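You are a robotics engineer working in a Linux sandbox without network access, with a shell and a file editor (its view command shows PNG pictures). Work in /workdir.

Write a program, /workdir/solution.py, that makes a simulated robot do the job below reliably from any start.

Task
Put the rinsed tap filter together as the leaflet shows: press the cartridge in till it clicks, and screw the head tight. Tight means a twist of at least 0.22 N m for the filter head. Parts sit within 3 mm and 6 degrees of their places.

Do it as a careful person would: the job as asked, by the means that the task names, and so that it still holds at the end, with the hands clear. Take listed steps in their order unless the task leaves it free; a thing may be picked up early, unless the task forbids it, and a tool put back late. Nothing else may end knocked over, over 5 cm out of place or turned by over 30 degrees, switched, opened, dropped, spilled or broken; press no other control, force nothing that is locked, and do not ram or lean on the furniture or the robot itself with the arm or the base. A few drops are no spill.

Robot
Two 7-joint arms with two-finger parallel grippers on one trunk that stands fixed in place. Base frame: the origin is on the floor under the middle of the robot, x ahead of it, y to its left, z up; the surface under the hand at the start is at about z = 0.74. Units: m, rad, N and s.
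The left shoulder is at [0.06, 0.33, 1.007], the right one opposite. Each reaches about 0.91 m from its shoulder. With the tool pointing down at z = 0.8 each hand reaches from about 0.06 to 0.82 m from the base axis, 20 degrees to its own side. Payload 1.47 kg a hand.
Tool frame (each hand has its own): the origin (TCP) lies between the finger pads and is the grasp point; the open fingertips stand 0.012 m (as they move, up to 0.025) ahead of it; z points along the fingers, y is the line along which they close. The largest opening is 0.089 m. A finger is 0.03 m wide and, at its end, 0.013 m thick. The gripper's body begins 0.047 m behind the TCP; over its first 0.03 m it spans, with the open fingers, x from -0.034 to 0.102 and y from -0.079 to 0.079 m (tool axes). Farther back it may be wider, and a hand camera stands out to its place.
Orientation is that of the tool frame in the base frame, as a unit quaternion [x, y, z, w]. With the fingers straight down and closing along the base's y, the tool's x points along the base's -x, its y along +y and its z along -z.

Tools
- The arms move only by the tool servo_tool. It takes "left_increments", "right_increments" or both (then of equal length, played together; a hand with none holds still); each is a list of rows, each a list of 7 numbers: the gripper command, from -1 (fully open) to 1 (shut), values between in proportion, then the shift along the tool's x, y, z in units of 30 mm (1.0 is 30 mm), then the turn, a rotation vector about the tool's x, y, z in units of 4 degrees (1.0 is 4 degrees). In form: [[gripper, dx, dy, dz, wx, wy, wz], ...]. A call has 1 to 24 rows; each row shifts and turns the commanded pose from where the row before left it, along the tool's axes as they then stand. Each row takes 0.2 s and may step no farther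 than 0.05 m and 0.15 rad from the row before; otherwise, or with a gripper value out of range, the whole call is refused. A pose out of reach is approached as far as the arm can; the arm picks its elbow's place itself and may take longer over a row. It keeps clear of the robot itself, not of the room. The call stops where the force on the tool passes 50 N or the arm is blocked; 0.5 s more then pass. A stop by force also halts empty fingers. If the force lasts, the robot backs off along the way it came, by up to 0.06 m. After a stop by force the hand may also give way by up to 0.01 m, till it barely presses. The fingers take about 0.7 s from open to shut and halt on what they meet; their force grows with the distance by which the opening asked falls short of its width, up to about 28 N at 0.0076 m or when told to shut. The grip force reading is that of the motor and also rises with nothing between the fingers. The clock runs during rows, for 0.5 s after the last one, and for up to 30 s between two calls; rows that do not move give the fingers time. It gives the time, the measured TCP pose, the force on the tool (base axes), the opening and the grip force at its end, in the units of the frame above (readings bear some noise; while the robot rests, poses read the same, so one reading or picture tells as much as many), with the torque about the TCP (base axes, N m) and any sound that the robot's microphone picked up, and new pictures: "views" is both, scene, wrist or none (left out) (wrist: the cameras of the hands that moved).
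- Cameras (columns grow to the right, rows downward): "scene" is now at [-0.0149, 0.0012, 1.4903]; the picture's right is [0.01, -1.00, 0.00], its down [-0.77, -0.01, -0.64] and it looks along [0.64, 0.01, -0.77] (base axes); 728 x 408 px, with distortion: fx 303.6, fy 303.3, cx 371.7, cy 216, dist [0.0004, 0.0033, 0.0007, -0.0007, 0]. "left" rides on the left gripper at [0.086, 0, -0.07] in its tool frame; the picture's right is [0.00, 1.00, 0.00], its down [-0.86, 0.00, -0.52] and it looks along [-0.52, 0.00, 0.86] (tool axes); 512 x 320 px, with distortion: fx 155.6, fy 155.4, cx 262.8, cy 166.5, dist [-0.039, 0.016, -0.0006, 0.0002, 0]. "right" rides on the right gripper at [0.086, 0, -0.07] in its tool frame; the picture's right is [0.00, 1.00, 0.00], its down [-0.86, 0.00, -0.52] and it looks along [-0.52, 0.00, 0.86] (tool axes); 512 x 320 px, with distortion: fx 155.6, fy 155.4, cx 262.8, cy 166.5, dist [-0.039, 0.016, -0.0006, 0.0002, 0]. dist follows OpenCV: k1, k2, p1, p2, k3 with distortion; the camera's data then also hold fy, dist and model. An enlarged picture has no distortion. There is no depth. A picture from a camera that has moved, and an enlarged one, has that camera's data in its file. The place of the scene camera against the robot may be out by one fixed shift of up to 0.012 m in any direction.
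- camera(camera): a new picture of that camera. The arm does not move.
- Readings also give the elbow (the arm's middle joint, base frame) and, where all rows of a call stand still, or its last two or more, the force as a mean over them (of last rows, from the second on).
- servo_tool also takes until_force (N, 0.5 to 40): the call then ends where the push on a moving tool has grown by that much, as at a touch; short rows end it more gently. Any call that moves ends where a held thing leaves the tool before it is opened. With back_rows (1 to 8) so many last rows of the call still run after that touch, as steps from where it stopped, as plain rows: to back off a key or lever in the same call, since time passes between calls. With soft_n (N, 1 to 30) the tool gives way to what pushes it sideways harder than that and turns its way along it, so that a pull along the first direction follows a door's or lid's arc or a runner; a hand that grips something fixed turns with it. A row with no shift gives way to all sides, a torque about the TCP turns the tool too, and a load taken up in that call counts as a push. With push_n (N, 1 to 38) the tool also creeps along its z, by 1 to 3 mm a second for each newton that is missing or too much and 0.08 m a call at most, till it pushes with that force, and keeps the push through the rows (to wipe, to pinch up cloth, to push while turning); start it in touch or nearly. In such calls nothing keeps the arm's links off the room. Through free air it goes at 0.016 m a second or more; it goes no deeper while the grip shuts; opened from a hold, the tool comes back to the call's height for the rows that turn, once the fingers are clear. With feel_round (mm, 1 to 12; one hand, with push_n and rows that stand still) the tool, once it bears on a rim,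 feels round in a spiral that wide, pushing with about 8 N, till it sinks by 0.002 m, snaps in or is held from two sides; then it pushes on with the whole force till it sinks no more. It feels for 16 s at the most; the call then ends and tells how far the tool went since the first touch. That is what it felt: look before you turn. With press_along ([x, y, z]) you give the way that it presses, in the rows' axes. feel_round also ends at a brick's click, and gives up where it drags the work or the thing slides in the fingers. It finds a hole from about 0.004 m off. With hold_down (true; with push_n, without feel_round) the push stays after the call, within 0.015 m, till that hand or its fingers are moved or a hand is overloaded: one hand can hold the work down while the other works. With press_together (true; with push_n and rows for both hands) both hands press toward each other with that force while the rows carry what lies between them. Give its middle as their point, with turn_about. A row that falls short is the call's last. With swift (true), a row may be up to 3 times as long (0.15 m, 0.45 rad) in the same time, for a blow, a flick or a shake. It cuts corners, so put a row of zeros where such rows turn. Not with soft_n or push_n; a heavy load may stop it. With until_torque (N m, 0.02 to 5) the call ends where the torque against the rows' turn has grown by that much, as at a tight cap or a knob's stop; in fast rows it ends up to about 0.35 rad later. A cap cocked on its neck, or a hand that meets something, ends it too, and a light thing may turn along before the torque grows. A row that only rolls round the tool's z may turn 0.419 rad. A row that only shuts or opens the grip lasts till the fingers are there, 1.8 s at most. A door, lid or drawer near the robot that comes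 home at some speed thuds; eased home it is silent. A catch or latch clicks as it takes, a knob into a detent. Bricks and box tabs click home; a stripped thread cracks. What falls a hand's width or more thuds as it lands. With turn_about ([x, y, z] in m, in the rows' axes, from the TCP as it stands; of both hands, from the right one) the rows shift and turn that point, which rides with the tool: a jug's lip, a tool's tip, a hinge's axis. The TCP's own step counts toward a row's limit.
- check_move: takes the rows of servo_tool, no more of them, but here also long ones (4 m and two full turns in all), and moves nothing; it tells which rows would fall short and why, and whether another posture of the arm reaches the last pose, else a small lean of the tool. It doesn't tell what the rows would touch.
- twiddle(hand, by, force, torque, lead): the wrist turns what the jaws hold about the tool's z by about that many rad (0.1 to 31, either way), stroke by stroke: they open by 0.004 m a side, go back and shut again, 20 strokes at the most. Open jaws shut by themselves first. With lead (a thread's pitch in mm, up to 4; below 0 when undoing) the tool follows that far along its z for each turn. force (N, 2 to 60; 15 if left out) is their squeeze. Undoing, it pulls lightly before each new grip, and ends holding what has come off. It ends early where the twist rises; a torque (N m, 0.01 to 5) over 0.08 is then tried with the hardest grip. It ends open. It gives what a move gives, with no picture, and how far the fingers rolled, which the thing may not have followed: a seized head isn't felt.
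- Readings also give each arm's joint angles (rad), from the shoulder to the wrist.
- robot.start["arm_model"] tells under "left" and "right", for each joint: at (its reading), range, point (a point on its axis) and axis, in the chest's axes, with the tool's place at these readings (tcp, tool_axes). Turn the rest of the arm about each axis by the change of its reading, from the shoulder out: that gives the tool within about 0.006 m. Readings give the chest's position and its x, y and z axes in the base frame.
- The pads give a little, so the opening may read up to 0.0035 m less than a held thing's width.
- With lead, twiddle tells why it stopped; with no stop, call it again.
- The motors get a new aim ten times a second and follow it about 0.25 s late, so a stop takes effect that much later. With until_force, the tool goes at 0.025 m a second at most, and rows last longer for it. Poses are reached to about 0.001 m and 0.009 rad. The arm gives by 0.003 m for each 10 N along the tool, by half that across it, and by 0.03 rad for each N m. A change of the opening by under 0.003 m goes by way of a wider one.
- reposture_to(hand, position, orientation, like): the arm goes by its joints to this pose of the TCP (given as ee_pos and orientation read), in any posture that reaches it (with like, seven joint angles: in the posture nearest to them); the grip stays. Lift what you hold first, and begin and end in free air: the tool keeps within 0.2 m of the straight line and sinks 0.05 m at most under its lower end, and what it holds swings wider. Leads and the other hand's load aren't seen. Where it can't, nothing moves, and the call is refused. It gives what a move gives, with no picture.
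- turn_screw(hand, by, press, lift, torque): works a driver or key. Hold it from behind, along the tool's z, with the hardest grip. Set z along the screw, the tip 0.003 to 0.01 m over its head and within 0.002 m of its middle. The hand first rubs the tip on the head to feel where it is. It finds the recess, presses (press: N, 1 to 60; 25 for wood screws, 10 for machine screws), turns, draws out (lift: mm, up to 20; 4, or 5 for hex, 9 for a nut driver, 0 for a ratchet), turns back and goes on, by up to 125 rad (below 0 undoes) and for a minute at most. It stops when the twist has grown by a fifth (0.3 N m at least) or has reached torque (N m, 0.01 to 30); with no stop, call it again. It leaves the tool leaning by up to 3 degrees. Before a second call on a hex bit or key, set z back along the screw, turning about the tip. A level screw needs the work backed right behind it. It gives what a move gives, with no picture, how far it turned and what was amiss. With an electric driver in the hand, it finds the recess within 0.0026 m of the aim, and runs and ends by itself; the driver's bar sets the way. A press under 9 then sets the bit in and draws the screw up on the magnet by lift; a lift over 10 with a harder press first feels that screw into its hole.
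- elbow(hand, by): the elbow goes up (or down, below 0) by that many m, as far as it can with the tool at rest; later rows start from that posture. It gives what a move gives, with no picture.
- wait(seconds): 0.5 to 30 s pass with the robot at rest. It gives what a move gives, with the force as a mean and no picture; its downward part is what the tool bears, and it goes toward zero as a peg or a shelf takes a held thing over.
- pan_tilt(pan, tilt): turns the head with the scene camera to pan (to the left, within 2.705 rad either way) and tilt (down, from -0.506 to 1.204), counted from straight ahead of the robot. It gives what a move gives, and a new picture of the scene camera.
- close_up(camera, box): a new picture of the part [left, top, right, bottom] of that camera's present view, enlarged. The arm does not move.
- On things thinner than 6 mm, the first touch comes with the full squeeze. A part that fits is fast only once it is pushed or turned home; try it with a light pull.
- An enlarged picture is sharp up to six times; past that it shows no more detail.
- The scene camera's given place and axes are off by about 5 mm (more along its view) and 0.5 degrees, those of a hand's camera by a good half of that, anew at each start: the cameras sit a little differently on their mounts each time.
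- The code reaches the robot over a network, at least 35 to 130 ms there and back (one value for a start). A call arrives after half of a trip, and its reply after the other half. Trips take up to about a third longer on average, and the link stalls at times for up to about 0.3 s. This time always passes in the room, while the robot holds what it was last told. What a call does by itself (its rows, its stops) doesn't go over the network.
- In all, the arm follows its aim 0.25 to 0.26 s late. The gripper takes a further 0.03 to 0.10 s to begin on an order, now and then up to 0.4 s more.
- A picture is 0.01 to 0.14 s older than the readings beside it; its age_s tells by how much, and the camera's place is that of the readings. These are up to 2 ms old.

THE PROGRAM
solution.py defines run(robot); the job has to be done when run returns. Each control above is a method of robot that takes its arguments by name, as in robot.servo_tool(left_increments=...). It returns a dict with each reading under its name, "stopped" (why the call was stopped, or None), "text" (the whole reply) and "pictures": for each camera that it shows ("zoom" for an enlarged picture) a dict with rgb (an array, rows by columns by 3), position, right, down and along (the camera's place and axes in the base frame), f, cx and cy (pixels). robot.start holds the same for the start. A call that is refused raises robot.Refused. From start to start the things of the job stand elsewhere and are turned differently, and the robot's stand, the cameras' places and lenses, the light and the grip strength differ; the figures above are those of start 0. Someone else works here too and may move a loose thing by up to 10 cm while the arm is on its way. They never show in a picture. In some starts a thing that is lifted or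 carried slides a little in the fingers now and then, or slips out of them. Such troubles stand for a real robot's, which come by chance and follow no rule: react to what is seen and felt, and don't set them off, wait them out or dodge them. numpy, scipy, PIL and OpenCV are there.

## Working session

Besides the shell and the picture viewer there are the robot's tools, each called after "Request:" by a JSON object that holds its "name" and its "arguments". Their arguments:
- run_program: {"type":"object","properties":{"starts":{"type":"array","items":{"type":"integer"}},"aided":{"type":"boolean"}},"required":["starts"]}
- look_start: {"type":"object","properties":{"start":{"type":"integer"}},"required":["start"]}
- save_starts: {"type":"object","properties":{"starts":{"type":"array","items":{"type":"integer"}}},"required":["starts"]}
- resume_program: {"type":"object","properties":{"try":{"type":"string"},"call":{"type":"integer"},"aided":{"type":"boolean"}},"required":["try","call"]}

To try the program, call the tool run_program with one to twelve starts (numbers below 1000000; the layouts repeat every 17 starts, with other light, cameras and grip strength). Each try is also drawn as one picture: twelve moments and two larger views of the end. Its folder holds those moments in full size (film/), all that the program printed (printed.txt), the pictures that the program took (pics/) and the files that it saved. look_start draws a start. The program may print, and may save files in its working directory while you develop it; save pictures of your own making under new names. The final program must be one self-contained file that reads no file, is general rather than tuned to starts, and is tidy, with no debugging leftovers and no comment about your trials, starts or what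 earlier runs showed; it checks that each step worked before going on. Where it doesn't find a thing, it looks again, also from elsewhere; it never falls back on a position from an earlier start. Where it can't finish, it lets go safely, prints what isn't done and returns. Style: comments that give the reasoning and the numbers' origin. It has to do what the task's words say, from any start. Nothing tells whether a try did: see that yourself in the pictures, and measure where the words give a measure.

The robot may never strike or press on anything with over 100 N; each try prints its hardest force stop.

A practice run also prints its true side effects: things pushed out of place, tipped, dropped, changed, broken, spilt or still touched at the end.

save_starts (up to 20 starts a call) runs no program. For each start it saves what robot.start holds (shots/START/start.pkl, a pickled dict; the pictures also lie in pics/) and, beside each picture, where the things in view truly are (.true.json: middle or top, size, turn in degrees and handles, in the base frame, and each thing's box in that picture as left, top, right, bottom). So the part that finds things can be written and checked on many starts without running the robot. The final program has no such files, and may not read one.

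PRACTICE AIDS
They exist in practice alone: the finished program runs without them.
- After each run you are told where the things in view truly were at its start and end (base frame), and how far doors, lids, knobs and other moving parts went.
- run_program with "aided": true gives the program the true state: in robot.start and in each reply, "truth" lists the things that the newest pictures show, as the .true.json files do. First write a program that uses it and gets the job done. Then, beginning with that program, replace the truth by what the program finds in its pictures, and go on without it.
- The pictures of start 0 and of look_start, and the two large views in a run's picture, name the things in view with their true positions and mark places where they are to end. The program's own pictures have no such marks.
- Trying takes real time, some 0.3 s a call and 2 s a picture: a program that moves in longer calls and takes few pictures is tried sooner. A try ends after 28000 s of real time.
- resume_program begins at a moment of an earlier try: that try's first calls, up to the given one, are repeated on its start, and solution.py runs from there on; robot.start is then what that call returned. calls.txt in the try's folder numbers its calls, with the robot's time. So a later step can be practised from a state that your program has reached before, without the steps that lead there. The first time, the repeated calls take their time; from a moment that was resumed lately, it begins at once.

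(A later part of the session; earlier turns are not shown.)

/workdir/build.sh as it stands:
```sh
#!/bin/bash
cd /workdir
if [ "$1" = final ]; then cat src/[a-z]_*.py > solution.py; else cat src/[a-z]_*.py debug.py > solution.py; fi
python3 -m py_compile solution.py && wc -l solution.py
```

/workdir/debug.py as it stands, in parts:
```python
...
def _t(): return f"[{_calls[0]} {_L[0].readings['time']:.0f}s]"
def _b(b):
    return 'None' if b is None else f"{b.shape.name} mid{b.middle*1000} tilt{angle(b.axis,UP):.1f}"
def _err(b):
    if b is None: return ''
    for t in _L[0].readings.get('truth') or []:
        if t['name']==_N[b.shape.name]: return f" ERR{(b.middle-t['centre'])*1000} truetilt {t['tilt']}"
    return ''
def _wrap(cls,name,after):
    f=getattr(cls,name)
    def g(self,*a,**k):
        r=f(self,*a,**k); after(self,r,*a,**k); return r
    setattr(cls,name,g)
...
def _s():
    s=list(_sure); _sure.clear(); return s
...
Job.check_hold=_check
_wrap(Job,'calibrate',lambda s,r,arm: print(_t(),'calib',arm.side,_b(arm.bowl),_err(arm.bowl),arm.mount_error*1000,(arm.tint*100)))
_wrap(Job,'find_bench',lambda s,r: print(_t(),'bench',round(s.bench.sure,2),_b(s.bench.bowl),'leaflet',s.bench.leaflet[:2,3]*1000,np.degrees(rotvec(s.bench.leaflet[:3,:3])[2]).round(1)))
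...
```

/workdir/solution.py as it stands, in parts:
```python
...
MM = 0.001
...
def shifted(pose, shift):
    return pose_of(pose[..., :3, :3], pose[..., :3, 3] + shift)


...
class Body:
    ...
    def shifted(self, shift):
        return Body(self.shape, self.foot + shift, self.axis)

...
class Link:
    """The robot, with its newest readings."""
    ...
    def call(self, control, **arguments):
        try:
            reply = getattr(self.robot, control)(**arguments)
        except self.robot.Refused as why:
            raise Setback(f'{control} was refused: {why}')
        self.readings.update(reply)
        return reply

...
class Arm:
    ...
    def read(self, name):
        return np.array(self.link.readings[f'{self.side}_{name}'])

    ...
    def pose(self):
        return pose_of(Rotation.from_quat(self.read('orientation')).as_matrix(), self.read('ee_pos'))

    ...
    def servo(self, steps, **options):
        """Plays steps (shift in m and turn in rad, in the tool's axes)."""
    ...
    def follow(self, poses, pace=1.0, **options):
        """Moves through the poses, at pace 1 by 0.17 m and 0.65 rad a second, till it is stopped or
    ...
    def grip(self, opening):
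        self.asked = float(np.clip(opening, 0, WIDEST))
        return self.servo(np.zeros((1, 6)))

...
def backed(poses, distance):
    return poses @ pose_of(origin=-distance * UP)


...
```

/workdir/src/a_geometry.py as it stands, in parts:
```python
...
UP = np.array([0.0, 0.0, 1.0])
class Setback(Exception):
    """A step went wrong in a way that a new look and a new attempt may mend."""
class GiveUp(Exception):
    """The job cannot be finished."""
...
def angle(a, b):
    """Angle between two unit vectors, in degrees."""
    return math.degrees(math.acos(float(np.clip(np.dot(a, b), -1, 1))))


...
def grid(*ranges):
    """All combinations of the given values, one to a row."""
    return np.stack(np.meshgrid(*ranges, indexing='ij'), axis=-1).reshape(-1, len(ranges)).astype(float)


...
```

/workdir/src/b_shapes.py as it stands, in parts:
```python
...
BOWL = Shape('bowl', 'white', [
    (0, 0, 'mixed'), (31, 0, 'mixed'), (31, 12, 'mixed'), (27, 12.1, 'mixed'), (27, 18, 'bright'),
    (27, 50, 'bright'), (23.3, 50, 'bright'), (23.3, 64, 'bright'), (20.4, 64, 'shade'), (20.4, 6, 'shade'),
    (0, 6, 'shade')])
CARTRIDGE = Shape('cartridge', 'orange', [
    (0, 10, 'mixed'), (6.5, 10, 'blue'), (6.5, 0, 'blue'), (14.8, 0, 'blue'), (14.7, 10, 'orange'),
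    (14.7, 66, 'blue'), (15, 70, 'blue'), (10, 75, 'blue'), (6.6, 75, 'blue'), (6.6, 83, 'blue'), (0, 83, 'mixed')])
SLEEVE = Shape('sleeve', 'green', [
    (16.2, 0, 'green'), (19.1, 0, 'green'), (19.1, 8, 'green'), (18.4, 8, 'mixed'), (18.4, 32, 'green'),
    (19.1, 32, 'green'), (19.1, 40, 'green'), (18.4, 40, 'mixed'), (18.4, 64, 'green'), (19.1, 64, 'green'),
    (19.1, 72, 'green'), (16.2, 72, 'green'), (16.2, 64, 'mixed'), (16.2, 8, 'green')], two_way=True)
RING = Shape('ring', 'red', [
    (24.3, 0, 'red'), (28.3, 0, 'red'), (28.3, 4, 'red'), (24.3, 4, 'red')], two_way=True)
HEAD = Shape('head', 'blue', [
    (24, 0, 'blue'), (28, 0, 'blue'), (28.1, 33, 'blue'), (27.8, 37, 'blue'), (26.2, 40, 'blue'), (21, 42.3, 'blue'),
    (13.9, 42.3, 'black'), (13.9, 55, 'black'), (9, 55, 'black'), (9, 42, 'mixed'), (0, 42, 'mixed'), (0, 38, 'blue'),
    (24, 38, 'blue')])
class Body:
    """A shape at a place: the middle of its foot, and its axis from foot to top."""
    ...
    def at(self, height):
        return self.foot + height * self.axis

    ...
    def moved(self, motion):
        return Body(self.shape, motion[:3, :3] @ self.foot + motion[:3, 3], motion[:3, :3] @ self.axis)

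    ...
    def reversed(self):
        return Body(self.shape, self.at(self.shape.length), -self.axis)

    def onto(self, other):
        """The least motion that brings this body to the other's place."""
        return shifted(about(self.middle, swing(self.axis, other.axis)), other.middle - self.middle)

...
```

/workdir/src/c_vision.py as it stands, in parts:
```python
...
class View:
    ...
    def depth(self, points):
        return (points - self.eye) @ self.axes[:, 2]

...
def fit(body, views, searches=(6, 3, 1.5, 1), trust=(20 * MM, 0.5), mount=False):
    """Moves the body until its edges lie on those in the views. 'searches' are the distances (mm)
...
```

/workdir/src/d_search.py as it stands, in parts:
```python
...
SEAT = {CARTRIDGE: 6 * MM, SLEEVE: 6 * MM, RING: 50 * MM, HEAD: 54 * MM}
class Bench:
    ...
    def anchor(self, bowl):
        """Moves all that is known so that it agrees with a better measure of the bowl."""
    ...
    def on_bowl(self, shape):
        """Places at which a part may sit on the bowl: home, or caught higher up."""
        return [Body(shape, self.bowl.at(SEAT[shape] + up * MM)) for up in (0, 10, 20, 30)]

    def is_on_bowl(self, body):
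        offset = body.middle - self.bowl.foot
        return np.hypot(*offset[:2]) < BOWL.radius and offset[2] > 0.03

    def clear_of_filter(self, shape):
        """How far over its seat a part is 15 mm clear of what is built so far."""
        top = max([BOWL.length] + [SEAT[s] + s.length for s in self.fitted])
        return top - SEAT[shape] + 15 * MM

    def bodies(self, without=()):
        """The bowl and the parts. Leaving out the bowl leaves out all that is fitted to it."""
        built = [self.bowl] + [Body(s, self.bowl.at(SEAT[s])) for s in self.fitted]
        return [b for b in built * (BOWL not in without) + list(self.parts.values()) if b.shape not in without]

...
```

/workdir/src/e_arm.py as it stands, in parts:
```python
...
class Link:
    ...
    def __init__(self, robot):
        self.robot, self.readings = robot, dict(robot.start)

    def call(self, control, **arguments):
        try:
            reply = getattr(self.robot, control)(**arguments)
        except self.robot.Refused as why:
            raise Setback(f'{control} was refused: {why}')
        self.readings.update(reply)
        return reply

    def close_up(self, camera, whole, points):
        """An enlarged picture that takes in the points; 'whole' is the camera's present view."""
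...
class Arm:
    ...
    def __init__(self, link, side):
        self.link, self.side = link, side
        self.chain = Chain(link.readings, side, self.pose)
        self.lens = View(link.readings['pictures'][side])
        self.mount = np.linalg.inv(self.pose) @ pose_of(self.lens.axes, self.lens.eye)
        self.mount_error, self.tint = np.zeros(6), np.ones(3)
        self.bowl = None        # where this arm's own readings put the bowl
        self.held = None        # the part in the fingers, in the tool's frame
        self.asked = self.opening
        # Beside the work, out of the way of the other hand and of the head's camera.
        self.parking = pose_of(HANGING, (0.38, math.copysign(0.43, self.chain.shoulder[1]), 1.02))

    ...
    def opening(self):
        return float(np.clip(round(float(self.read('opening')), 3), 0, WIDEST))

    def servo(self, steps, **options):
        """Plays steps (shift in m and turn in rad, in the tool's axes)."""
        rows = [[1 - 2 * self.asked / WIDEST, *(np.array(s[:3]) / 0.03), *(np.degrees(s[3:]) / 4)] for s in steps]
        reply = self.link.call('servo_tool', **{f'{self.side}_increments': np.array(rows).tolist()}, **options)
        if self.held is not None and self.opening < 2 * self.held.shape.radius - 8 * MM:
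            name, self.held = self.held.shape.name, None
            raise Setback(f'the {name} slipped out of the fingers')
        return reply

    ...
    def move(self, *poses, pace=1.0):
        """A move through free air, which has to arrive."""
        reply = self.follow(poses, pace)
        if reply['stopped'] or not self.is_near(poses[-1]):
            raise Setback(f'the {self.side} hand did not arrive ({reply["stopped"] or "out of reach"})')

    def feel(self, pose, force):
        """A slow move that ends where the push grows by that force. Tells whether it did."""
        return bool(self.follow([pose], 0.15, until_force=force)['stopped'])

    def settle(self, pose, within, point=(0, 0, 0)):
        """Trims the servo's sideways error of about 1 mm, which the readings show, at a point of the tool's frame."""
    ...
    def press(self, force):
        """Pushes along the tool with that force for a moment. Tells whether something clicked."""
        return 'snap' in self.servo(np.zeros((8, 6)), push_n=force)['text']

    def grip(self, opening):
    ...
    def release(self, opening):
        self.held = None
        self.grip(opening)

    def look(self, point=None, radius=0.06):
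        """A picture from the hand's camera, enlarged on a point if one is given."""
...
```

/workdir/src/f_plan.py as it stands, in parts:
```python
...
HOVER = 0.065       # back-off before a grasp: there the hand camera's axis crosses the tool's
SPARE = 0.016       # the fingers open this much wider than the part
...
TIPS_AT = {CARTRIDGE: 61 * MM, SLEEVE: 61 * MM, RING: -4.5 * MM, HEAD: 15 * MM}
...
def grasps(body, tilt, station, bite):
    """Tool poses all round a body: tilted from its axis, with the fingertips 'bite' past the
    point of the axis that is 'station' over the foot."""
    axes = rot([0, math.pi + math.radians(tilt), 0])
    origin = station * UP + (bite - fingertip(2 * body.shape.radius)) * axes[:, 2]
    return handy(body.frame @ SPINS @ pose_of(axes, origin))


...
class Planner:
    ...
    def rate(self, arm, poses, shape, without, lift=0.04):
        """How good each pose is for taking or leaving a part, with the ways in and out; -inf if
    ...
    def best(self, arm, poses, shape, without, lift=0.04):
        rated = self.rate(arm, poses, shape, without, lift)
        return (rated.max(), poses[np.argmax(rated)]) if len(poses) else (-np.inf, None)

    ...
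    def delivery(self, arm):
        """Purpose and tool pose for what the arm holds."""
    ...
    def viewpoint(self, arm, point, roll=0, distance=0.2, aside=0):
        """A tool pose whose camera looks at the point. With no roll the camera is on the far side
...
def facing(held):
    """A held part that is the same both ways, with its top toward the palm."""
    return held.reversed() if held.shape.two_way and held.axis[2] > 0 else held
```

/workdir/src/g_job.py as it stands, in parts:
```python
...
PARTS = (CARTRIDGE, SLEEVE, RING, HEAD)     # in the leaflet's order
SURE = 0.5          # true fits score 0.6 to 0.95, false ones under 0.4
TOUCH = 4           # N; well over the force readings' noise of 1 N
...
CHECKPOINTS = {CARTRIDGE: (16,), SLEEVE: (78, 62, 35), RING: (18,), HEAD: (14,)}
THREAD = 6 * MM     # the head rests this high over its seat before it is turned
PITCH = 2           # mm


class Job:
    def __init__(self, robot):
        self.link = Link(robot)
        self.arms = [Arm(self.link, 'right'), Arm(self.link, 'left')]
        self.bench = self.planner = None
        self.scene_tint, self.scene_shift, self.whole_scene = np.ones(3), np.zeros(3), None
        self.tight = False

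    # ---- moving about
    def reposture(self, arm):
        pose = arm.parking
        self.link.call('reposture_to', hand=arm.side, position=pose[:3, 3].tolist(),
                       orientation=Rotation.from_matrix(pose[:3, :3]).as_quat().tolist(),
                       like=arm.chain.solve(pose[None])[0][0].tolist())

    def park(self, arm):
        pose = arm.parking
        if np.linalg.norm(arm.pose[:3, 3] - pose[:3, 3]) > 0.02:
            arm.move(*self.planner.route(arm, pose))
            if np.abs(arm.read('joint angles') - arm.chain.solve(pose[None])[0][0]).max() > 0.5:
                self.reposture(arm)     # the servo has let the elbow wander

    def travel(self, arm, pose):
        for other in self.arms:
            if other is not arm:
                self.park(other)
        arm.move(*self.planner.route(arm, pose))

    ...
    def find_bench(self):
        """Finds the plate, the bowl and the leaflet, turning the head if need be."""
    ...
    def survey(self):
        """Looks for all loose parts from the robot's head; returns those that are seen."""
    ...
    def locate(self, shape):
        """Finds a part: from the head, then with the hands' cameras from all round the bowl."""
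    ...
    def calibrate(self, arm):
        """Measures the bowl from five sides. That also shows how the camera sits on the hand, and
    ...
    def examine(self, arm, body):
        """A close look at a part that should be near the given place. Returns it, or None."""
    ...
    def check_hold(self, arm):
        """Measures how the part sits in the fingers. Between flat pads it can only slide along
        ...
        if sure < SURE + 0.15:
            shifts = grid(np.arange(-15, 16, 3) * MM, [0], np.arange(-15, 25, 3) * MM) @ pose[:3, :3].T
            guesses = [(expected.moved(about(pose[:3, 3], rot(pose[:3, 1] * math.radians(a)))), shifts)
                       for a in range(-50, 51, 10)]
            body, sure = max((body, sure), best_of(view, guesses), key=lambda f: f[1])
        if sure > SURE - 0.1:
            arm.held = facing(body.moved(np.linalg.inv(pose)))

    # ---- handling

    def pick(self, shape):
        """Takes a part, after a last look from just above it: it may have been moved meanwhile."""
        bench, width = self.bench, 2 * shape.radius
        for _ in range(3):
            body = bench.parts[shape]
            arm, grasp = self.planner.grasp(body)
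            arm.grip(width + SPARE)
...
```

View /tmp/m.png

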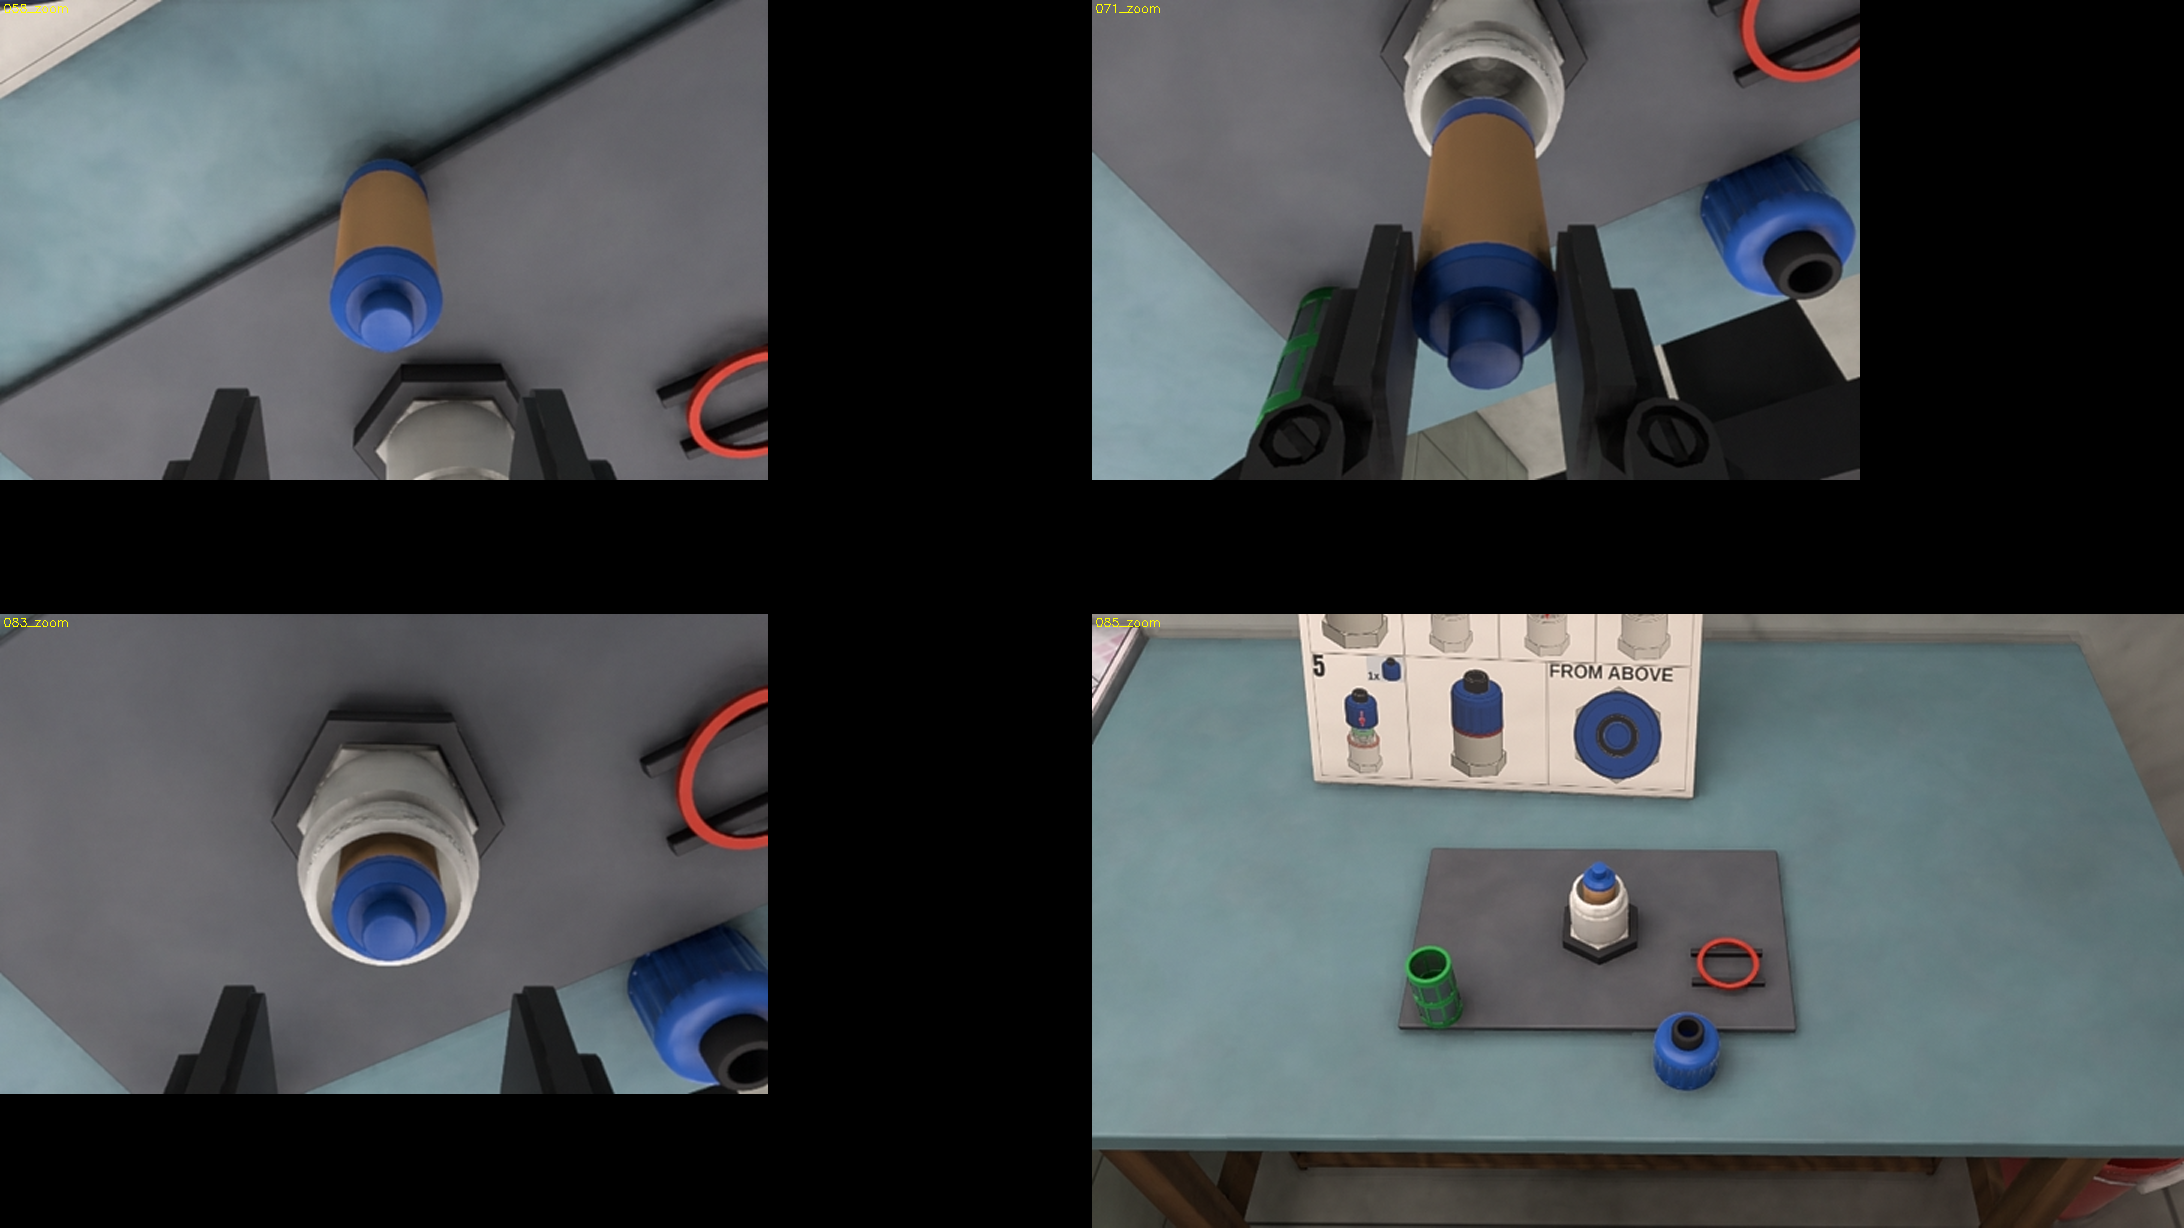

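View /workdir/start0/pics/000_scene.png

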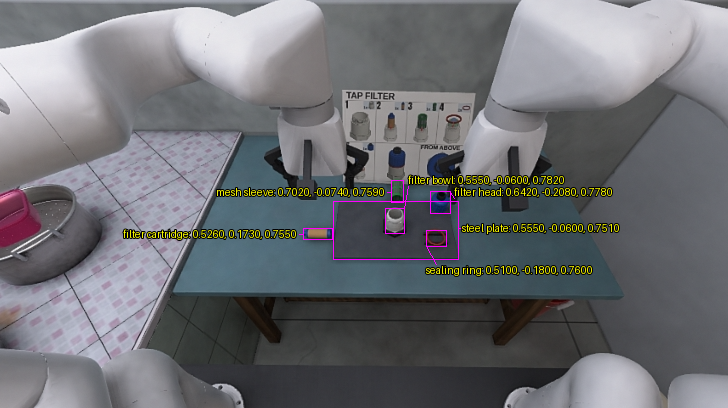

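```bash
cd /workdir && cat > probe11.py <<'EOF'

def run(robot):
    np.set_printoptions(precision=1, suppress=True, linewidth=200)
    link=Link(robot)
    r=link.call('camera',camera='left'); link.readings['pictures']={'left':r['pictures']['left']}
    class A(Arm):
        def __init__(s,link,side):
            s.link,s.side,s.held=link,side,None; s.asked=0
    arm=A(link,'left')
    def tr(tag):
        r=link.call('camera',camera='left')
        print(tag,'tcp',arm.pose[:3,3]*1000,'F',arm.read('force'),'M',arm.read('moment'),[(t['name'][7:11],t['centre'],t['tilt'],t['yaw'],t['foot_top_z']) for t in r['truth'] if t['name'] in('filter bowl','filter cartridge')])
    tr('after press')
    link.call('wait',seconds=1); tr('wait')
    arm.grip(0.046); tr('open')
    link.call('wait',seconds=2); tr('wait')
    p=arm.pose
    arm.grip(0); tr('regrip')
    for d in ((2,0),(0,2),(-2,0),(0,-2),(0,0)):
        g=shifted(p,np.array([*d,0])*MM)
        arm.follow([g],0.1); link.call('wait',seconds=1); tr(f'move {d}')
    arm.grip(0.046); tr('open')
    link.call('wait',seconds=2); tr('wait')
    arm.follow([backed(arm.pose,0.06)],0.5); tr('back')
    link.call('wait',seconds=5); tr('wait')
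EOF
cat src/[a-f]_*.py probe11.py > solution.py
```

```text
(no output)
```

Request:
{"name": "resume_program", "arguments": {"try": "016_start3", "call": 63, "aided": true}}

```text
start 3: the program ran to its end; ended at 164 s after 33 calls; force stops 0; side effects: none; picture: runs/017_start3/film.png
truly, at the start (base frame, m): mesh sleeve middle [0.462, 0.182, 0.786], turned 161.0 degrees; sealing ring middle [0.51, -0.08, 0.76], turned -90.0 degrees; filter cartridge middle [0.661, 0.01, 0.791], turned 138.0 degrees; filter head middle [0.416, -0.039, 0.768], turned -60.0 degrees; filter bowl middle [0.555, 0.04, 0.782], turned -90.0 degrees; steel plate middle [0.555, 0.04, 0.751], turned -90.0 degrees
truly, at the end (base frame, m): mesh sleeve middle [0.462, 0.182, 0.786], turned 161.0 degrees; sealing ring middle [0.51, -0.08, 0.76], turned -90.0 degrees; filter cartridge middle [0.556, 0.04, 0.798], turned 140.0 degrees; filter head middle [0.416, -0.039, 0.768], turned -60.0 degrees; filter bowl middle [0.555, 0.04, 0.782], turned -90.0 degrees; steel plate middle [0.555, 0.04, 0.751], turned -90.0 degrees; tap filter leaflet middle [0.853, 0.15, 0.873], turned -93.0 degrees
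5.3] M [0.1 0.1 0. ] [('cart', [0.557, 0.039, 0.798], 3, 140.0, [0.756, 0.841]), ('bowl', [0.555, 0.04, 0.782], 0, -90.0, [0.75, 0.814])]
wait tcp [558.5  38.7 841.8] F [-3.4  1.9 14.3] M [ 0.1  0.1 -0. ] [('cart', [0.557, 0.039, 0.798], 3, 140.0, [0.756, 0.841]), ('bowl', [0.555, 0.04, 0.782], 0, -90.0, [0.75, 0.814])]
open tcp [558.4  38.8 842. ] F [0.4 0.2 1.5] M [0. 0. 0.] [('cart', [0.556, 0.04, 0.798], 3, 140.0, [0.756, 0.84]), ('bowl', [0.555, 0.04, 0.782], 0, -90.0, [0.75, 0.814])]
wait tcp [558.4  38.8 842. ] F [0.6 0.2 0.7] M [-0.  0.  0.] [('cart', [0.556, 0.04, 0.798], 3, 140.0, [0.756, 0.84]), ('bowl', [0.555, 0.04, 0.782], 0, -90.0, [0.75, 0.814])]
regrip tcp [558.4  38.8 842. ] F [-0.3  0.1  0.1] M [-0.  0.  0.] [('cart', [0.556, 0.04, 0.798], 3, 140.0, [0.756, 0.84]), ('bowl', [0.555, 0.04, 0.782], 0, -90.0, [0.75, 0.814])]
move (2, 0) tcp [559.9  38.2 842. ] F [-4.3  2.2 14.9] M [0.1 0.1 0. ] [('cart', [0.557, 0.039, 0.798], 4, 140.0, [0.755, 0.841]), ('bowl', [0.555, 0.04, 0.782], 0, -90.0, [0.75, 0.814])]
move (0, 2) tcp [559.  39. 842.] F [ 0.9 -0.9 12. ] M [-0.1 -0.  -0. ] [('cart', [0.557, 0.04, 0.798], 3, 140.0, [0.756, 0.841]), ('bowl', [0.555, 0.04, 0.782], 0, -90.0, [0.75, 0.814])]
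move (-2, 0) tcp [557.   39.8 841.4] F [-1.  -1.3 11.5] M [-0.1 -0.   0. ] [('cart', [0.556, 0.04, 0.798], 1, 140.0, [0.756, 0.84]), ('bowl', [0.555, 0.04, 0.782], 0, -90.0, [0.75, 0.814])]
move (0, -2) tcp [557.1  38.8 841.4] F [-3.   1.3 13.5] M [0. 0. 0.] [('cart', [0.556, 0.04, 0.798], 1, 140.0, [0.756, 0.84]), ('bowl', [0.555, 0.04, 0.782], 0, -90.0, [0.75, 0.814])]
move (0, 0) tcp [558.1  38.7 841.5] F [-4.6  2.8 13. ] M [0.1 0.2 0. ] [('cart', [0.556, 0.04, 0.798], 2, 140.0, [0.756, 0.84]), ('bowl', [0.555, 0.04, 0.782], 0, -90.0, [0.75, 0.814])]
open tcp [558.   38.8 841.6] F [-0.2  0.5  0.4] M [-0.  0. -0.] [('cart', [0.556, 0.04, 0.798], 1, 140.0, [0.756, 0.84]), ('bowl', [0.555, 0.04, 0.782], 0, -90.0, [0.75, 0.814])]
wait tcp [558.   38.8 841.7] F [ 0.2 -0.2  0.2] M [0. 0. 0.] [('cart', [0.556, 0.04, 0.798], 1, 140.0, [0.756, 0.84]), ('bowl', [0.555, 0.04, 0.782], 0, -90.0, [0.75, 0.814])]
back tcp [556.9  38.1 892.5] F [ 0.2 -0.7  0.3] M [ 0. -0.  0.] [('cart', [0.556, 0.04, 0.798], 1, 140.0, [0.756, 0.84]), ('bowl', [0.555, 0.04, 0.782], 0, -90.0, [0.75, 0.814])]
wait tcp [556.9  38.2 892.4] F [ 0.4 -0.6 -0.2] M [ 0. -0.  0.] [('cart', [0.556, 0.04, 0.798], 1, 140.0, [0.756, 0.84]), ('bowl', [0.555, 0.04, 0.782], 0, -90.0, [0.75, 0.814])]
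```

```bash
cd /workdir && cat > probe11.py <<'EOF'

def run(robot):
    np.set_printoptions(precision=1, suppress=True, linewidth=200)
    link=Link(robot)
    class A(Arm):
        def __init__(s,link,side):
            s.link,s.side,s.held=link,side,None; s.asked=0
    arm=A(link,'left')
    def tr(tag,r=None):
        extra='' if r is None else r['text'].split('head pan')[1][18:200].replace('\n','|')
        r=link.call('camera',camera='left')
        print(tag,'tcp',arm.pose[:3,3]*1000,'F',arm.read('force'),[(t['centre'],t['tilt']) for t in r['truth'] if t['name'] in('filter cartridge',)],extra)
    tr('after press')
    def st(*v): return np.array([[*v,0,0,0]])*MM
    tr('zero rows',arm.servo(np.zeros((2,6))))
    tr('tiny',arm.servo(st(0,0,-0.1)))
    for i in range(6):
        tr('up1',arm.servo(st(0,0,-1)))
    tr('open',arm.grip(0.046))
    tr('zero rows',arm.servo(np.zeros((2,6))))
    tr('tiny',arm.servo(st(0,0,-0.1)))
    tr('up10',arm.servo(st(0,0,-10)))
    tr('up10',arm.servo(st(0,0,-10)))
EOF
cat src/[a-f]_*.py probe11.py > solution.py
```

```text
(no output)
```

Request:
{"name": "resume_program", "arguments": {"try": "016_start3", "call": 63, "aided": true}}

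```text
start 3: the program ran to its end; ended at 145 s after 27 calls; force stops 0; side effects: none; picture: runs/018_start3/film.png
truly, at the start (base frame, m): mesh sleeve middle [0.462, 0.182, 0.786], turned 161.0 degrees; sealing ring middle [0.51, -0.08, 0.76], turned -90.0 degrees; filter cartridge middle [0.661, 0.01, 0.791], turned 138.0 degrees; filter head middle [0.416, -0.039, 0.768], turned -60.0 degrees; filter bowl middle [0.555, 0.04, 0.782], turned -90.0 degrees; steel plate middle [0.555, 0.04, 0.751], turned -90.0 degrees
truly, at the end (base frame, m): mesh sleeve middle [0.462, 0.182, 0.786], turned 161.0 degrees; sealing ring middle [0.51, -0.08, 0.76], turned -90.0 degrees; filter cartridge middle [0.556, 0.04, 0.798], turned 140.0 degrees; filter head middle [0.416, -0.039, 0.768], turned -60.0 degrees; filter bowl middle [0.555, 0.04, 0.782], turned -90.0 degrees; steel plate middle [0.555, 0.04, 0.751], turned -90.0 degrees; tap filter leaflet middle [0.853, 0.15, 0.873], turned -93.0 degrees
after press tcp [558.4  38.7 841.8] F [-2.8  2.4 15.3] [([0.557, 0.039, 0.798], 3)] 
zero rows tcp [558.5  38.7 841.8] F [-3.4  1.9 14.4] [([0.557, 0.039, 0.798], 3)] 1]
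tiny tcp [558.5  38.9 841.8] F [-1.7  2.  14.8] [([0.557, 0.04, 0.798], 3)] 1]
up1 tcp [558.5  38.9 841.8] F [-1.7  2.4 13.5] [([0.557, 0.04, 0.798], 3)] 1]
up1 tcp [558.5  38.9 841.8] F [-2.7  1.5 12.1] [([0.557, 0.04, 0.798], 3)] 1]
up1 tcp [558.2  39.  841.8] F [-0.4  0.7  8.9] [([0.557, 0.04, 0.798], 3)] 1]
up1 tcp [558.3  39.  841.8] F [-0.4  0.6  8.3] [([0.557, 0.04, 0.798], 3)] 1]
up1 tcp [558.3  39.  841.8] F [ 0.1 -0.2  7.5] [([0.557, 0.04, 0.798], 3)] 1]
up1 tcp [557.7  39.2 841.7] F [ 1.6 -0.8  4.4] [([0.556, 0.04, 0.798], 2)] 1]
open tcp [557.6  39.2 841.7] F [ 0.1 -0.2 -1.3] [([0.556, 0.04, 0.798], 2)] 1]
zero rows tcp [557.6  39.2 841.7] F [-0.5  0.2 -0.2] [([0.556, 0.04, 0.798], 2)] 1]
tiny tcp [555.8  38.9 838.5] F [0.7 0.1 0.2] [([0.556, 0.04, 0.798], 2)] 1]
up10 tcp [556.   39.5 848.3] F [-0.3 -0.5 -0.3] [([0.556, 0.04, 0.798], 2)] 1]
up10 tcp [556.   39.5 857.7] F [ 0.  -0.4 -1. ] [([0.556, 0.04, 0.798], 2)] 1]
```

```bash
cd /workdir && cat > probe11.py <<'EOF'

def run(robot):
    np.set_printoptions(precision=1, suppress=True, linewidth=200)
    link=Link(robot)
    class A(Arm):
        def __init__(s,link,side):
            s.link,s.side,s.held=link,side,None; s.asked=0
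    arm=A(link,'left')
    def tr(tag,r=None):
        extra='' if r is None else r['text'].split('head pan')[1][18:200].replace('\n','|')
        r=link.call('camera',camera='left')
        print(tag,'tcp',arm.pose[:3,3]*1000,'F',arm.read('force'),[(t['centre'],t['tilt']) for t in r['truth'] if t['name'] in('filter cartridge',)],extra)
    r=arm.servo(np.zeros((8,6)),push_n=14)
    print({k:v for k,v in r.items() if not k.startswith(('left','right','text','truth','chest','pictures'))})
    tr('after press',r)
    tr('ease',arm.servo(np.zeros((6,6)),push_n=1))
    tr('ease',arm.servo(np.zeros((6,6)),push_n=1))
    def st(*v): return np.array([[*v,0,0,0]])*MM
    tr('open',arm.grip(0.046))
    tr('tiny',arm.servo(st(0,0,-0.1)))
    tr('up10',arm.servo(st(0,0,-10)))
EOF
cat src/[a-f]_*.py probe11.py > solution.py
```

```text
(no output)
```

Request:
{"name": "resume_program", "arguments": {"try": "016_start3", "call": 62, "aided": true}}

```text
start 3: the program ran to its end; ended at 140 s after 12 calls; force stops 0; side effects: none; picture: runs/019_start3/film.png
truly, at the start (base frame, m): mesh sleeve middle [0.462, 0.182, 0.786], turned 161.0 degrees; sealing ring middle [0.51, -0.08, 0.76], turned -90.0 degrees; filter cartridge middle [0.661, 0.01, 0.791], turned 138.0 degrees; filter head middle [0.416, -0.039, 0.768], turned -60.0 degrees; filter bowl middle [0.555, 0.04, 0.782], turned -90.0 degrees; steel plate middle [0.555, 0.04, 0.751], turned -90.0 degrees
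truly, at the end (base frame, m): mesh sleeve middle [0.462, 0.182, 0.786], turned 161.0 degrees; sealing ring middle [0.51, -0.08, 0.76], turned -90.0 degrees; filter cartridge middle [0.555, 0.04, 0.798], turned 140.0 degrees; filter head middle [0.416, -0.039, 0.768], turned -60.0 degrees; filter bowl middle [0.555, 0.04, 0.782], turned -90.0 degrees; steel plate middle [0.555, 0.04, 0.751], turned -90.0 degrees; tap filter leaflet middle [0.853, 0.15, 0.873], turned -93.0 degrees
{'stopped': None, 'time': 132.9, 'head pan, tilt': [0.0, 0.901], 'heard': 'snap'}
after press tcp [558.1  38.6 841.7] F [-1.2  1.9 14.1] [([0.557, 0.039, 0.798], 3)] 1]|heard: snap
ease tcp [556.3  39.8 841.9] F [2.7 1.  0. ] [([0.555, 0.04, 0.798], 1)] 1]
ease tcp [556.5  39.6 841.8] F [ 0.7  2.1 -0.4] [([0.555, 0.04, 0.798], 1)] 1]
open tcp [556.5  39.6 841.8] F [0.1 0.5 0.2] [([0.555, 0.04, 0.798], 1)] 1]
tiny tcp [556.5  39.6 841.8] F [ 0.3  0.2 -0.4] [([0.555, 0.04, 0.798], 1)] 1]
up10 tcp [556.1  38.8 851.7] F [ 0.3  0.3 -0.2] [([0.555, 0.04, 0.798], 1)] 1]
```

```bash
cd /workdir && python3 - <<'EOF'
import re
p='src/e_arm.py'; s=open(p).read()
s=s.replace('''        self.robot, self.readings = robot, dict(robot.start)
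''','''        self.robot, self.readings = robot, dict(robot.start)
        self.sounds = ''        # all that the microphone has picked up
''')
s=s.replace('''        self.readings.update(reply)
        return reply
''','''        self.readings.update(reply)
        self.sounds += f" {reply.get('heard') or ''}"
        return reply
''')
s=s.replace('''        self.held = None        # the part in the fingers, in the tool's frame
''','''        self.held = None        # the part in the fingers, in the tool's frame
        self.span = 0.0         # the opening at which they met it
''')
s=s.replace('''        if self.held is not None and self.opening < 2 * self.held.shape.radius - 8 * MM:
''','''        # Empty fingers close as far as they are asked to; on a part they keep their opening.
        if self.held is not None and self.opening < max(self.span - 6 * MM, (self.span + self.asked) / 2):
''')
s=s.replace('''        """Pushes along the tool with that force for a moment. Tells whether something clicked."""
        return 'snap' in self.servo(np.zeros((8, 6)), push_n=force)['text']
''','''        """Pushes along the tool with that force for a moment. Then eases off, since under load
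        the arm also bends sideways, by 2 mm or so."""
        self.servo(np.zeros((8, 6)), push_n=force)
        self.servo(np.zeros((6, 6)), push_n=1)
''')
open(p,'w').write(s)

p='src/g_job.py'; s=open(p).read()
a=s.index('    # ---- handling')
s=s[:a]+'''    def inspect(self, arm, shape):
        """Measures a part that is on the filter, from two sides since one picture is vague in
        depth. Returns how high its top stands over its place, and whether it is square on."""
        bench, home = self.bench, Body(shape, arm.bowl.at(SEAT[shape]))
        last, views = bench.parts.pop(shape), []
        top = Body(shape, last.middle - UP * shape.length / 2).at(shape.length)
        for roll in (50, -50):
            self.travel(arm, self.planner.viewpoint(arm, top, roll, 0.18))
            views.append(arm.look(top - 0.01 * UP, 0.05))
            views[-1].blockers += bench.bodies()
        near = np.arange(-4, 5, 2) * MM
        guesses = [(body, grid(near, near, near)) for body in (last, *bench.on_bowl(shape))]
        fits = [fit(body, views, (4, 2.5, 1.5, 1), trust=(4 * MM, 0.1))[:2]
                for body, _ in (best_of(view, guesses, 2) for view in views) if body]
        body, quality = max(fits, key=lambda f: f[1], default=(None, 0))
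        if quality < SURE:
            raise Setback(f'the {shape.name} is not on the filter')
        body = bench.parts[shape] = body.reversed() if shape.two_way and body.axis[2] < 0 else body
        # The long parts are held upright by the bowl, which hides too much of them to judge by.
        aside = np.linalg.norm((body.at(shape.length) - home.foot)[:2])
        square = aside < 6 * MM and angle(body.axis, UP) < 15 if shape.length > BOWL.length else (
            aside < 3 * MM and angle(body.axis, UP) < 5)
        return (body.at(shape.length) - home.at(shape.length))[2], square

    # ---- handling

    def approach(self, arm, grasp):
        """Brings the open fingers from just above a part down round it, by feel."""
        arm.move(backed(grasp, HOVER - 0.01), pace=0.5)
        if arm.feel(backed(grasp, 3 * MM), TOUCH):
            raise Setback('the fingers met something on their way down')
        arm.settle(backed(grasp, 3 * MM), 0.7 * MM)
        arm.feel(grasp, TOUCH)

    def take(self, shape):
        """Grips a part, after a last look from just above it: it may have been moved meanwhile.
        Returns the arm."""
        bench, width = self.bench, 2 * shape.radius
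        for _ in range(3):
            body = bench.parts[shape]
            arm, grasp = self.planner.grasp(body)
            arm.grip(width + SPARE)
            self.travel(arm, backed(grasp, HOVER))
            seen = body if bench.is_on_bowl(body) else self.examine(arm, body)
            if seen is None:
                raise Setback(f'the {shape.name} is not where it was')
            seen = bench.parts[shape] = seen.reversed() if shape.two_way and seen.axis @ body.axis < 0 else seen
            grasp = body.onto(seen) @ grasp
            without = [shape, BOWL] if bench.is_on_bowl(seen) else [shape]
            if (np.linalg.norm(seen.middle - body.middle) < 0.02 and angle(seen.axis, body.axis) < 15
                    and np.isfinite(self.planner.rate(arm, grasp[None], shape, without)[0])):
                break
        else:
            raise Setback(f'the {shape.name} is not to be pinned down')
        self.approach(arm, grasp)
        arm.grip(0 if shape is not RING else width - 5 * MM)
        if abs(arm.opening - width + 1 * MM) > 3 * MM:
            raise Setback(f'the fingers missed the {shape.name}')
        arm.held, arm.span = facing(seen.moved(np.linalg.inv(arm.pose))), arm.opening
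        return arm

    def lift(self, arm):
        body = arm.held.moved(arm.pose)
        height = self.bench.clear_of_filter(body.shape) if self.bench.is_on_bowl(body) else 0.04
        arm.move(shifted(arm.pose, height * UP), pace=0.5)

    def let_go(self, arm):
        """Opens the fingers round the part, notes where it is left, and backs off."""
        body = self.bench.parts[arm.held.shape] = arm.held.moved(arm.pose)
        arm.release(2 * body.shape.radius + SPARE)
        arm.move(backed(arm.pose, HOVER), pace=0.5)

    def line_up(self, arm, pose, height):
        """Carries the held part to 'height' over a pose and measures it there, as it may have slid on
        the way. Returns the pose that now puts it at the same place."""
        self.travel(arm, shifted(pose, height * UP))
        before = arm.held
        self.check_hold(arm)
        if np.linalg.norm(arm.held.middle - before.middle) > 4 * MM or angle(arm.held.axis, before.axis) > 5:
            return None
        return pose @ arm.held.onto(before)

    def set_down(self, arm, pose):
        if arm.feel(shifted(pose, -3 * MM * UP), 2.5) and arm.pose[2, 3] > pose[2, 3] + 6 * MM:
            arm.move(shifted(pose, 0.04 * UP), pace=0.5)
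            raise Setback(f'the {arm.held.shape.name} met something on its way down')
        self.let_go(arm)

    def insert(self, arm, pose):
        """Lowers the held part onto the filter, by feel; 'pose' has it home."""
        shape = arm.held.shape
        above = shifted(pose, self.bench.clear_of_filter(shape) * UP)
        arm.move(above, pace=0.5)
        for height in CHECKPOINTS[shape]:
            goal = shifted(pose, height * MM * UP)
            if arm.feel(goal, TOUCH):
                arm.move(above, pace=0.3)
                raise Setback(f'the {shape.name} caught on its way in')
            arm.settle(goal, 0.35 * MM, arm.held.foot)
        arm.feel(shifted(pose, -1 * MM * UP), TOUCH)
        if shape is CARTRIDGE:
            self.click_in(arm)
        self.let_go(arm)

    def click_in(self, arm):
        """Presses the held cartridge till it clicks. It takes about 12 N; over 25 N it slides in the fingers."""
        for force in (15, 20, 25):
            if 'snap' not in self.link.sounds:
                arm.press(force)
        self.fast.add(CARTRIDGE)

    def deliver(self, arm):
        """Fits the held part or, if the grasp is not right for that, sets it down for a better one."""
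        for _ in range(4):
            purpose, pose = self.planner.delivery(arm)
            if purpose is None:
                raise GiveUp(f'there is no place for the {arm.held.shape.name}')
            pose = self.line_up(arm, pose, self.bench.clear_of_filter(arm.held.shape) if purpose == 'fit' else 0.04)
            if pose is not None:
                return (self.insert if purpose == 'fit' else self.set_down)(arm, pose)
        raise Setback(f'the {arm.held.shape.name} keeps sliding in the fingers')

    def screw(self, arm, rise):
        head = Body(HEAD, arm.bowl.at(SEAT[HEAD] + rise))
        _, grasp = self.planner.best(arm, grasps(head, 0, TIPS_AT[HEAD], 0), HEAD, [HEAD, BOWL])
        arm.grip(2 * HEAD.radius + SPARE)
        self.travel(arm, backed(grasp, HOVER))
        self.approach(arm, grasp)
        for _ in range(2):
            reply = self.link.call('twiddle', hand=arm.side, by=25, force=15, torque=0.4, lead=PITCH)
            print(reply['stopped'], reply['text'].split('head pan')[1], arm.pose[:3, 3], arm.read('joint angles'))
        self.fast.add(HEAD)
        arm.grip(2 * HEAD.radius + SPARE)
        arm.move(backed(arm.pose, HOVER), pace=0.5)

    def recover(self):
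        """After a setback: an empty hand that is low down opens and backs off."""
        for arm in self.arms:
            if arm.held is None and arm.pose[2, 3] < self.bench.table + 0.15:
                arm.grip(max(arm.asked, arm.opening + SPARE))
                arm.follow([backed(arm.pose, 0.05)], 0.5)

    def advance(self, shape):
        """Does the next thing that a part needs, wherever it is. Tells whether it is home."""
        bench = self.bench
        arm = next((a for a in self.arms if a.held), None)
        if arm is None:
            if shape not in bench.parts or not bench.is_on_bowl(bench.parts[shape]):
                self.locate(shape)
            if bench.is_on_bowl(bench.parts[shape]):
                arm = min(filter(self.planner.reaches_bowl, self.arms),
                          key=lambda a: np.linalg.norm(a.pose[:3, 3] - bench.bowl.foot))
                rise, square = self.inspect(arm, shape)
                if square and rise < 2.5 * MM and shape in self.fast:
                    return True
                # A part that may have caught hold is never lifted: the loose bowl would come along.
                if shape is HEAD and (rise < ENGAGED or square and rise < 2 * THREAD):
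                    self.screw(arm, rise)
                    return False
                if shape is CARTRIDGE and rise < ENGAGED:
                    arm = self.take(shape)
                    self.click_in(arm)
                    self.let_go(arm)
                    return False
            arm = self.take(shape)
            self.lift(arm)
        self.deliver(arm)
        return False

    def persist(self, step, *arguments, attempts=12):
        """Repeats a step, through any setbacks, till it tells that it is done."""
        for _ in range(attempts):
            try:
                if step(*arguments):
                    return True
            except Setback as why:
                print(f'Trying again: {why}.')
                self.recover()
        return False

    def run(self):
        for arm in self.arms:
            self.reposture(arm)
        self.find_bench()
        self.survey()
        for arm in self.arms:
            self.calibrate(arm)
            if arm is self.arms[0]:
                self.scene_shift += self.bench.anchor(arm.bowl)
                self.bench.rails = None
        for shape in PARTS:
            if not self.persist(self.advance, shape, attempts=5):
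                raise GiveUp(f'the {shape.name} would not go on')
            self.bench.fitted.append(shape)
            del self.bench.parts[shape]
        for arm in self.arms:
            self.park(arm)


def run(robot):
    Job(robot).run()
'''
s=s.replace("        self.tight = False\n","        self.fast = {SLEEVE, RING}      # the parts that need no pressing or turning (any more)\n")
s=s.replace("PITCH = 2           # mm\n","ENGAGED = 8 * MM    # any lower, and the cartridge's catch or the head's thread may have taken\nPITCH = 2           # mm\n")
open(p,'w').write(s)

p='debug.py'; s=open(p).read()
s=s.replace("_wrap(Job,'calibrate'","_wrap(Job,'inspect',lambda s,r,arm,sh: print(_t(),'INSPECT',arm.side,_s(),f'rise {r[0]*1000:.1f} square {r[1]}',_b(s.bench.parts[sh]),_err(s.bench.parts[sh]),'top off',(s.bench.parts[sh].at(sh.length)-arm.bowl.foot)[:2]*1000))\n_wrap(Job,'take',lambda s,r,sh: print(_t(),'took',sh.name,r.read('opening')*1000,r.read('grip_force')))\n_wrap(Job,'calibrate'")
open(p,'w').write(s)
EOF
./build.sh
```

```text
1481 solution.py
```

Request:
{"name": "run_program", "arguments": {"starts": [3], "aided": true}}

```text
start 3: the program ran to its end; ended at 303 s after 192 calls; force stops 0; side effects: filter seal is still touched; picture: runs/020_start3/film.png
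truly, at the start (base frame, m): mesh sleeve middle [0.462, 0.182, 0.786], turned 161.0 degrees; sealing ring middle [0.51, -0.08, 0.76], turned -90.0 degrees; filter cartridge middle [0.661, 0.01, 0.791], turned 138.0 degrees; filter head middle [0.416, -0.039, 0.768], turned -60.0 degrees; filter bowl middle [0.555, 0.04, 0.782], turned -90.0 degrees; steel plate middle [0.555, 0.04, 0.751], turned -90.0 degrees
truly, at the end (base frame, m): mesh sleeve middle [0.55, 0.036, 0.801], turned 151.0 degrees; sealing ring middle [0.555, 0.04, 0.856], turned -92.0 degrees; filter cartridge middle [0.55, 0.035, 0.807], turned 116.0 degrees; filter head middle [0.416, -0.039, 0.768], turned -60.0 degrees; filter bowl middle [0.553, 0.039, 0.792], turned -108.0 degrees; steel plate middle [0.555, 0.04, 0.751], turned -90.0 degrees; tap filter leaflet middle [0.853, 0.15, 0.873], turned -93.0 degrees
0.   0.2] elbow [ 254.2 -248.8 1216.2]
[162 262s] INSPECT right [0.85, 0.85, 0.86, 0.86] rise 8.6 square False ring mid[554.3  40.1 810.3] tilt17.1  ERR[-0.7 -0.9 -0.7] truetilt 18 top off [0.7 0.9]
[162 262s] GRASP ring left [557.5  43.1 824.8] lean 17 q[ 0.4  0.6  0.   1.6  0.3  1.1 -0. ]
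[167 277s]   feel False z827.5 miss[-0.7 -1.4 -0.2] rot[ 0.1 -0.1  0.3] F[ 0.6 -0.2  0.6]
[168 278s]   settle miss[ 0.3 -0.3 -0.3] rot[-0.   0.   0.3] F[-0.6  0.3  0.3]
[169 279s]   feel False z824.3 miss[-0.5  0.1 -0.5] rot[ 0.1  0.4 -0.2] F[0.6 0.2 0.8]
[170 280s] took ring 55.800000000000004 13.2
[171 282s] DELIVER fit left [555.4  41.5 817.2] lean 0 q[ 0.5  0.5  0.   1.8  0.   0.8 -0.1]
[174 285s] hold [0.54, 0.55, 0.53, 0.55] foot [ 1.9 -0.1 17.3] axis [-1.9 -0.5] moved [ 1.1 -0.8 -0.2] 1.8  ERR[ 0.3 -0.3 -0.2] truetilt 2 open 0.056 13.4
[176 288s]   feel True z840.3 miss[-0.7 -1.   5.2] rot[-0.  -0.2  0. ] F[ 0.3 -0.4 -0.2]
Trying again: the ring caught on its way in.
[177 289s] DELIVER fit left [554.3  41.  817.1] lean 2 q[ 0.5  0.5  0.   1.7 -0.   0.9  0. ]
[180 292s] hold [0.94] foot [ 1.8 -1.1 16.7] axis [-0.8 -0.9] moved [-0.  -1.  -0.7] 1.1  ERR[0.5 1.1 0. ] truetilt 1 open 0.056 13.1
[182 294s]   feel True z854.8 miss[-1.2 -0.9 20.4] rot[ 0.1 -0.  -0.1] F[ 0.4 -0.6  0.3]
Trying again: the ring caught on its way in.
[183 295s] DELIVER fit left [553.6  40.  816.4] lean 1 q[ 0.5  0.5  0.   1.8 -0.   0.9  0.1]
[186 297s] hold [0.93] foot [ 1.7 -0.6 17.1] axis [-0.9 -0.9] moved [-0.1  0.5  0.4] 0.1  ERR[0.8 0.7 0. ] truetilt 0 open 0.056 13.4
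[188 300s]   feel True z855.6 miss[-0.2  0.  20.8] rot[-0.6 -0.1  0.1] F[ 0.2  0.5 -0.2]
Trying again: the ring caught on its way in.
[189 301s] DELIVER fit left [554.   40.5 816.8] lean 1 q[ 0.5  0.5  0.   1.8 -0.   0.9  0. ]
[192 303s] hold [0.93] foot [ 0.8 -1.1 15.6] axis [25.2 -5.4] moved [ 0.  -0.6 -1.3] 27.4  ERR[1.3 1.2 0.5] truetilt 28 open 0.056 12.3
[192 303s] DELIVER None 
Traceback (most recent call last):
  File "solution.py", line 1409, in run
    if not self.persist(self.advance, shape, attempts=5):
           ~~~~~~~~~~~~^^^^^^^^^^^^^^^^^^^^^^^^^^^^^^^^^
  File "solution.py", line 1391, in persist
    if step(*arguments):
       ~~~~^^^^^^^^^^^^
  File "solution.py", line 1384, in advance
    self.deliver(arm)
    ~~~~~~~~~~~~^^^^^
  File "solution.py", line 1334, in deliver
    raise GiveUp(f'there is no place for the {arm.held.shape.name}')
<run_path>.GiveUp: there is no place for the ring
[192 303s] END
```

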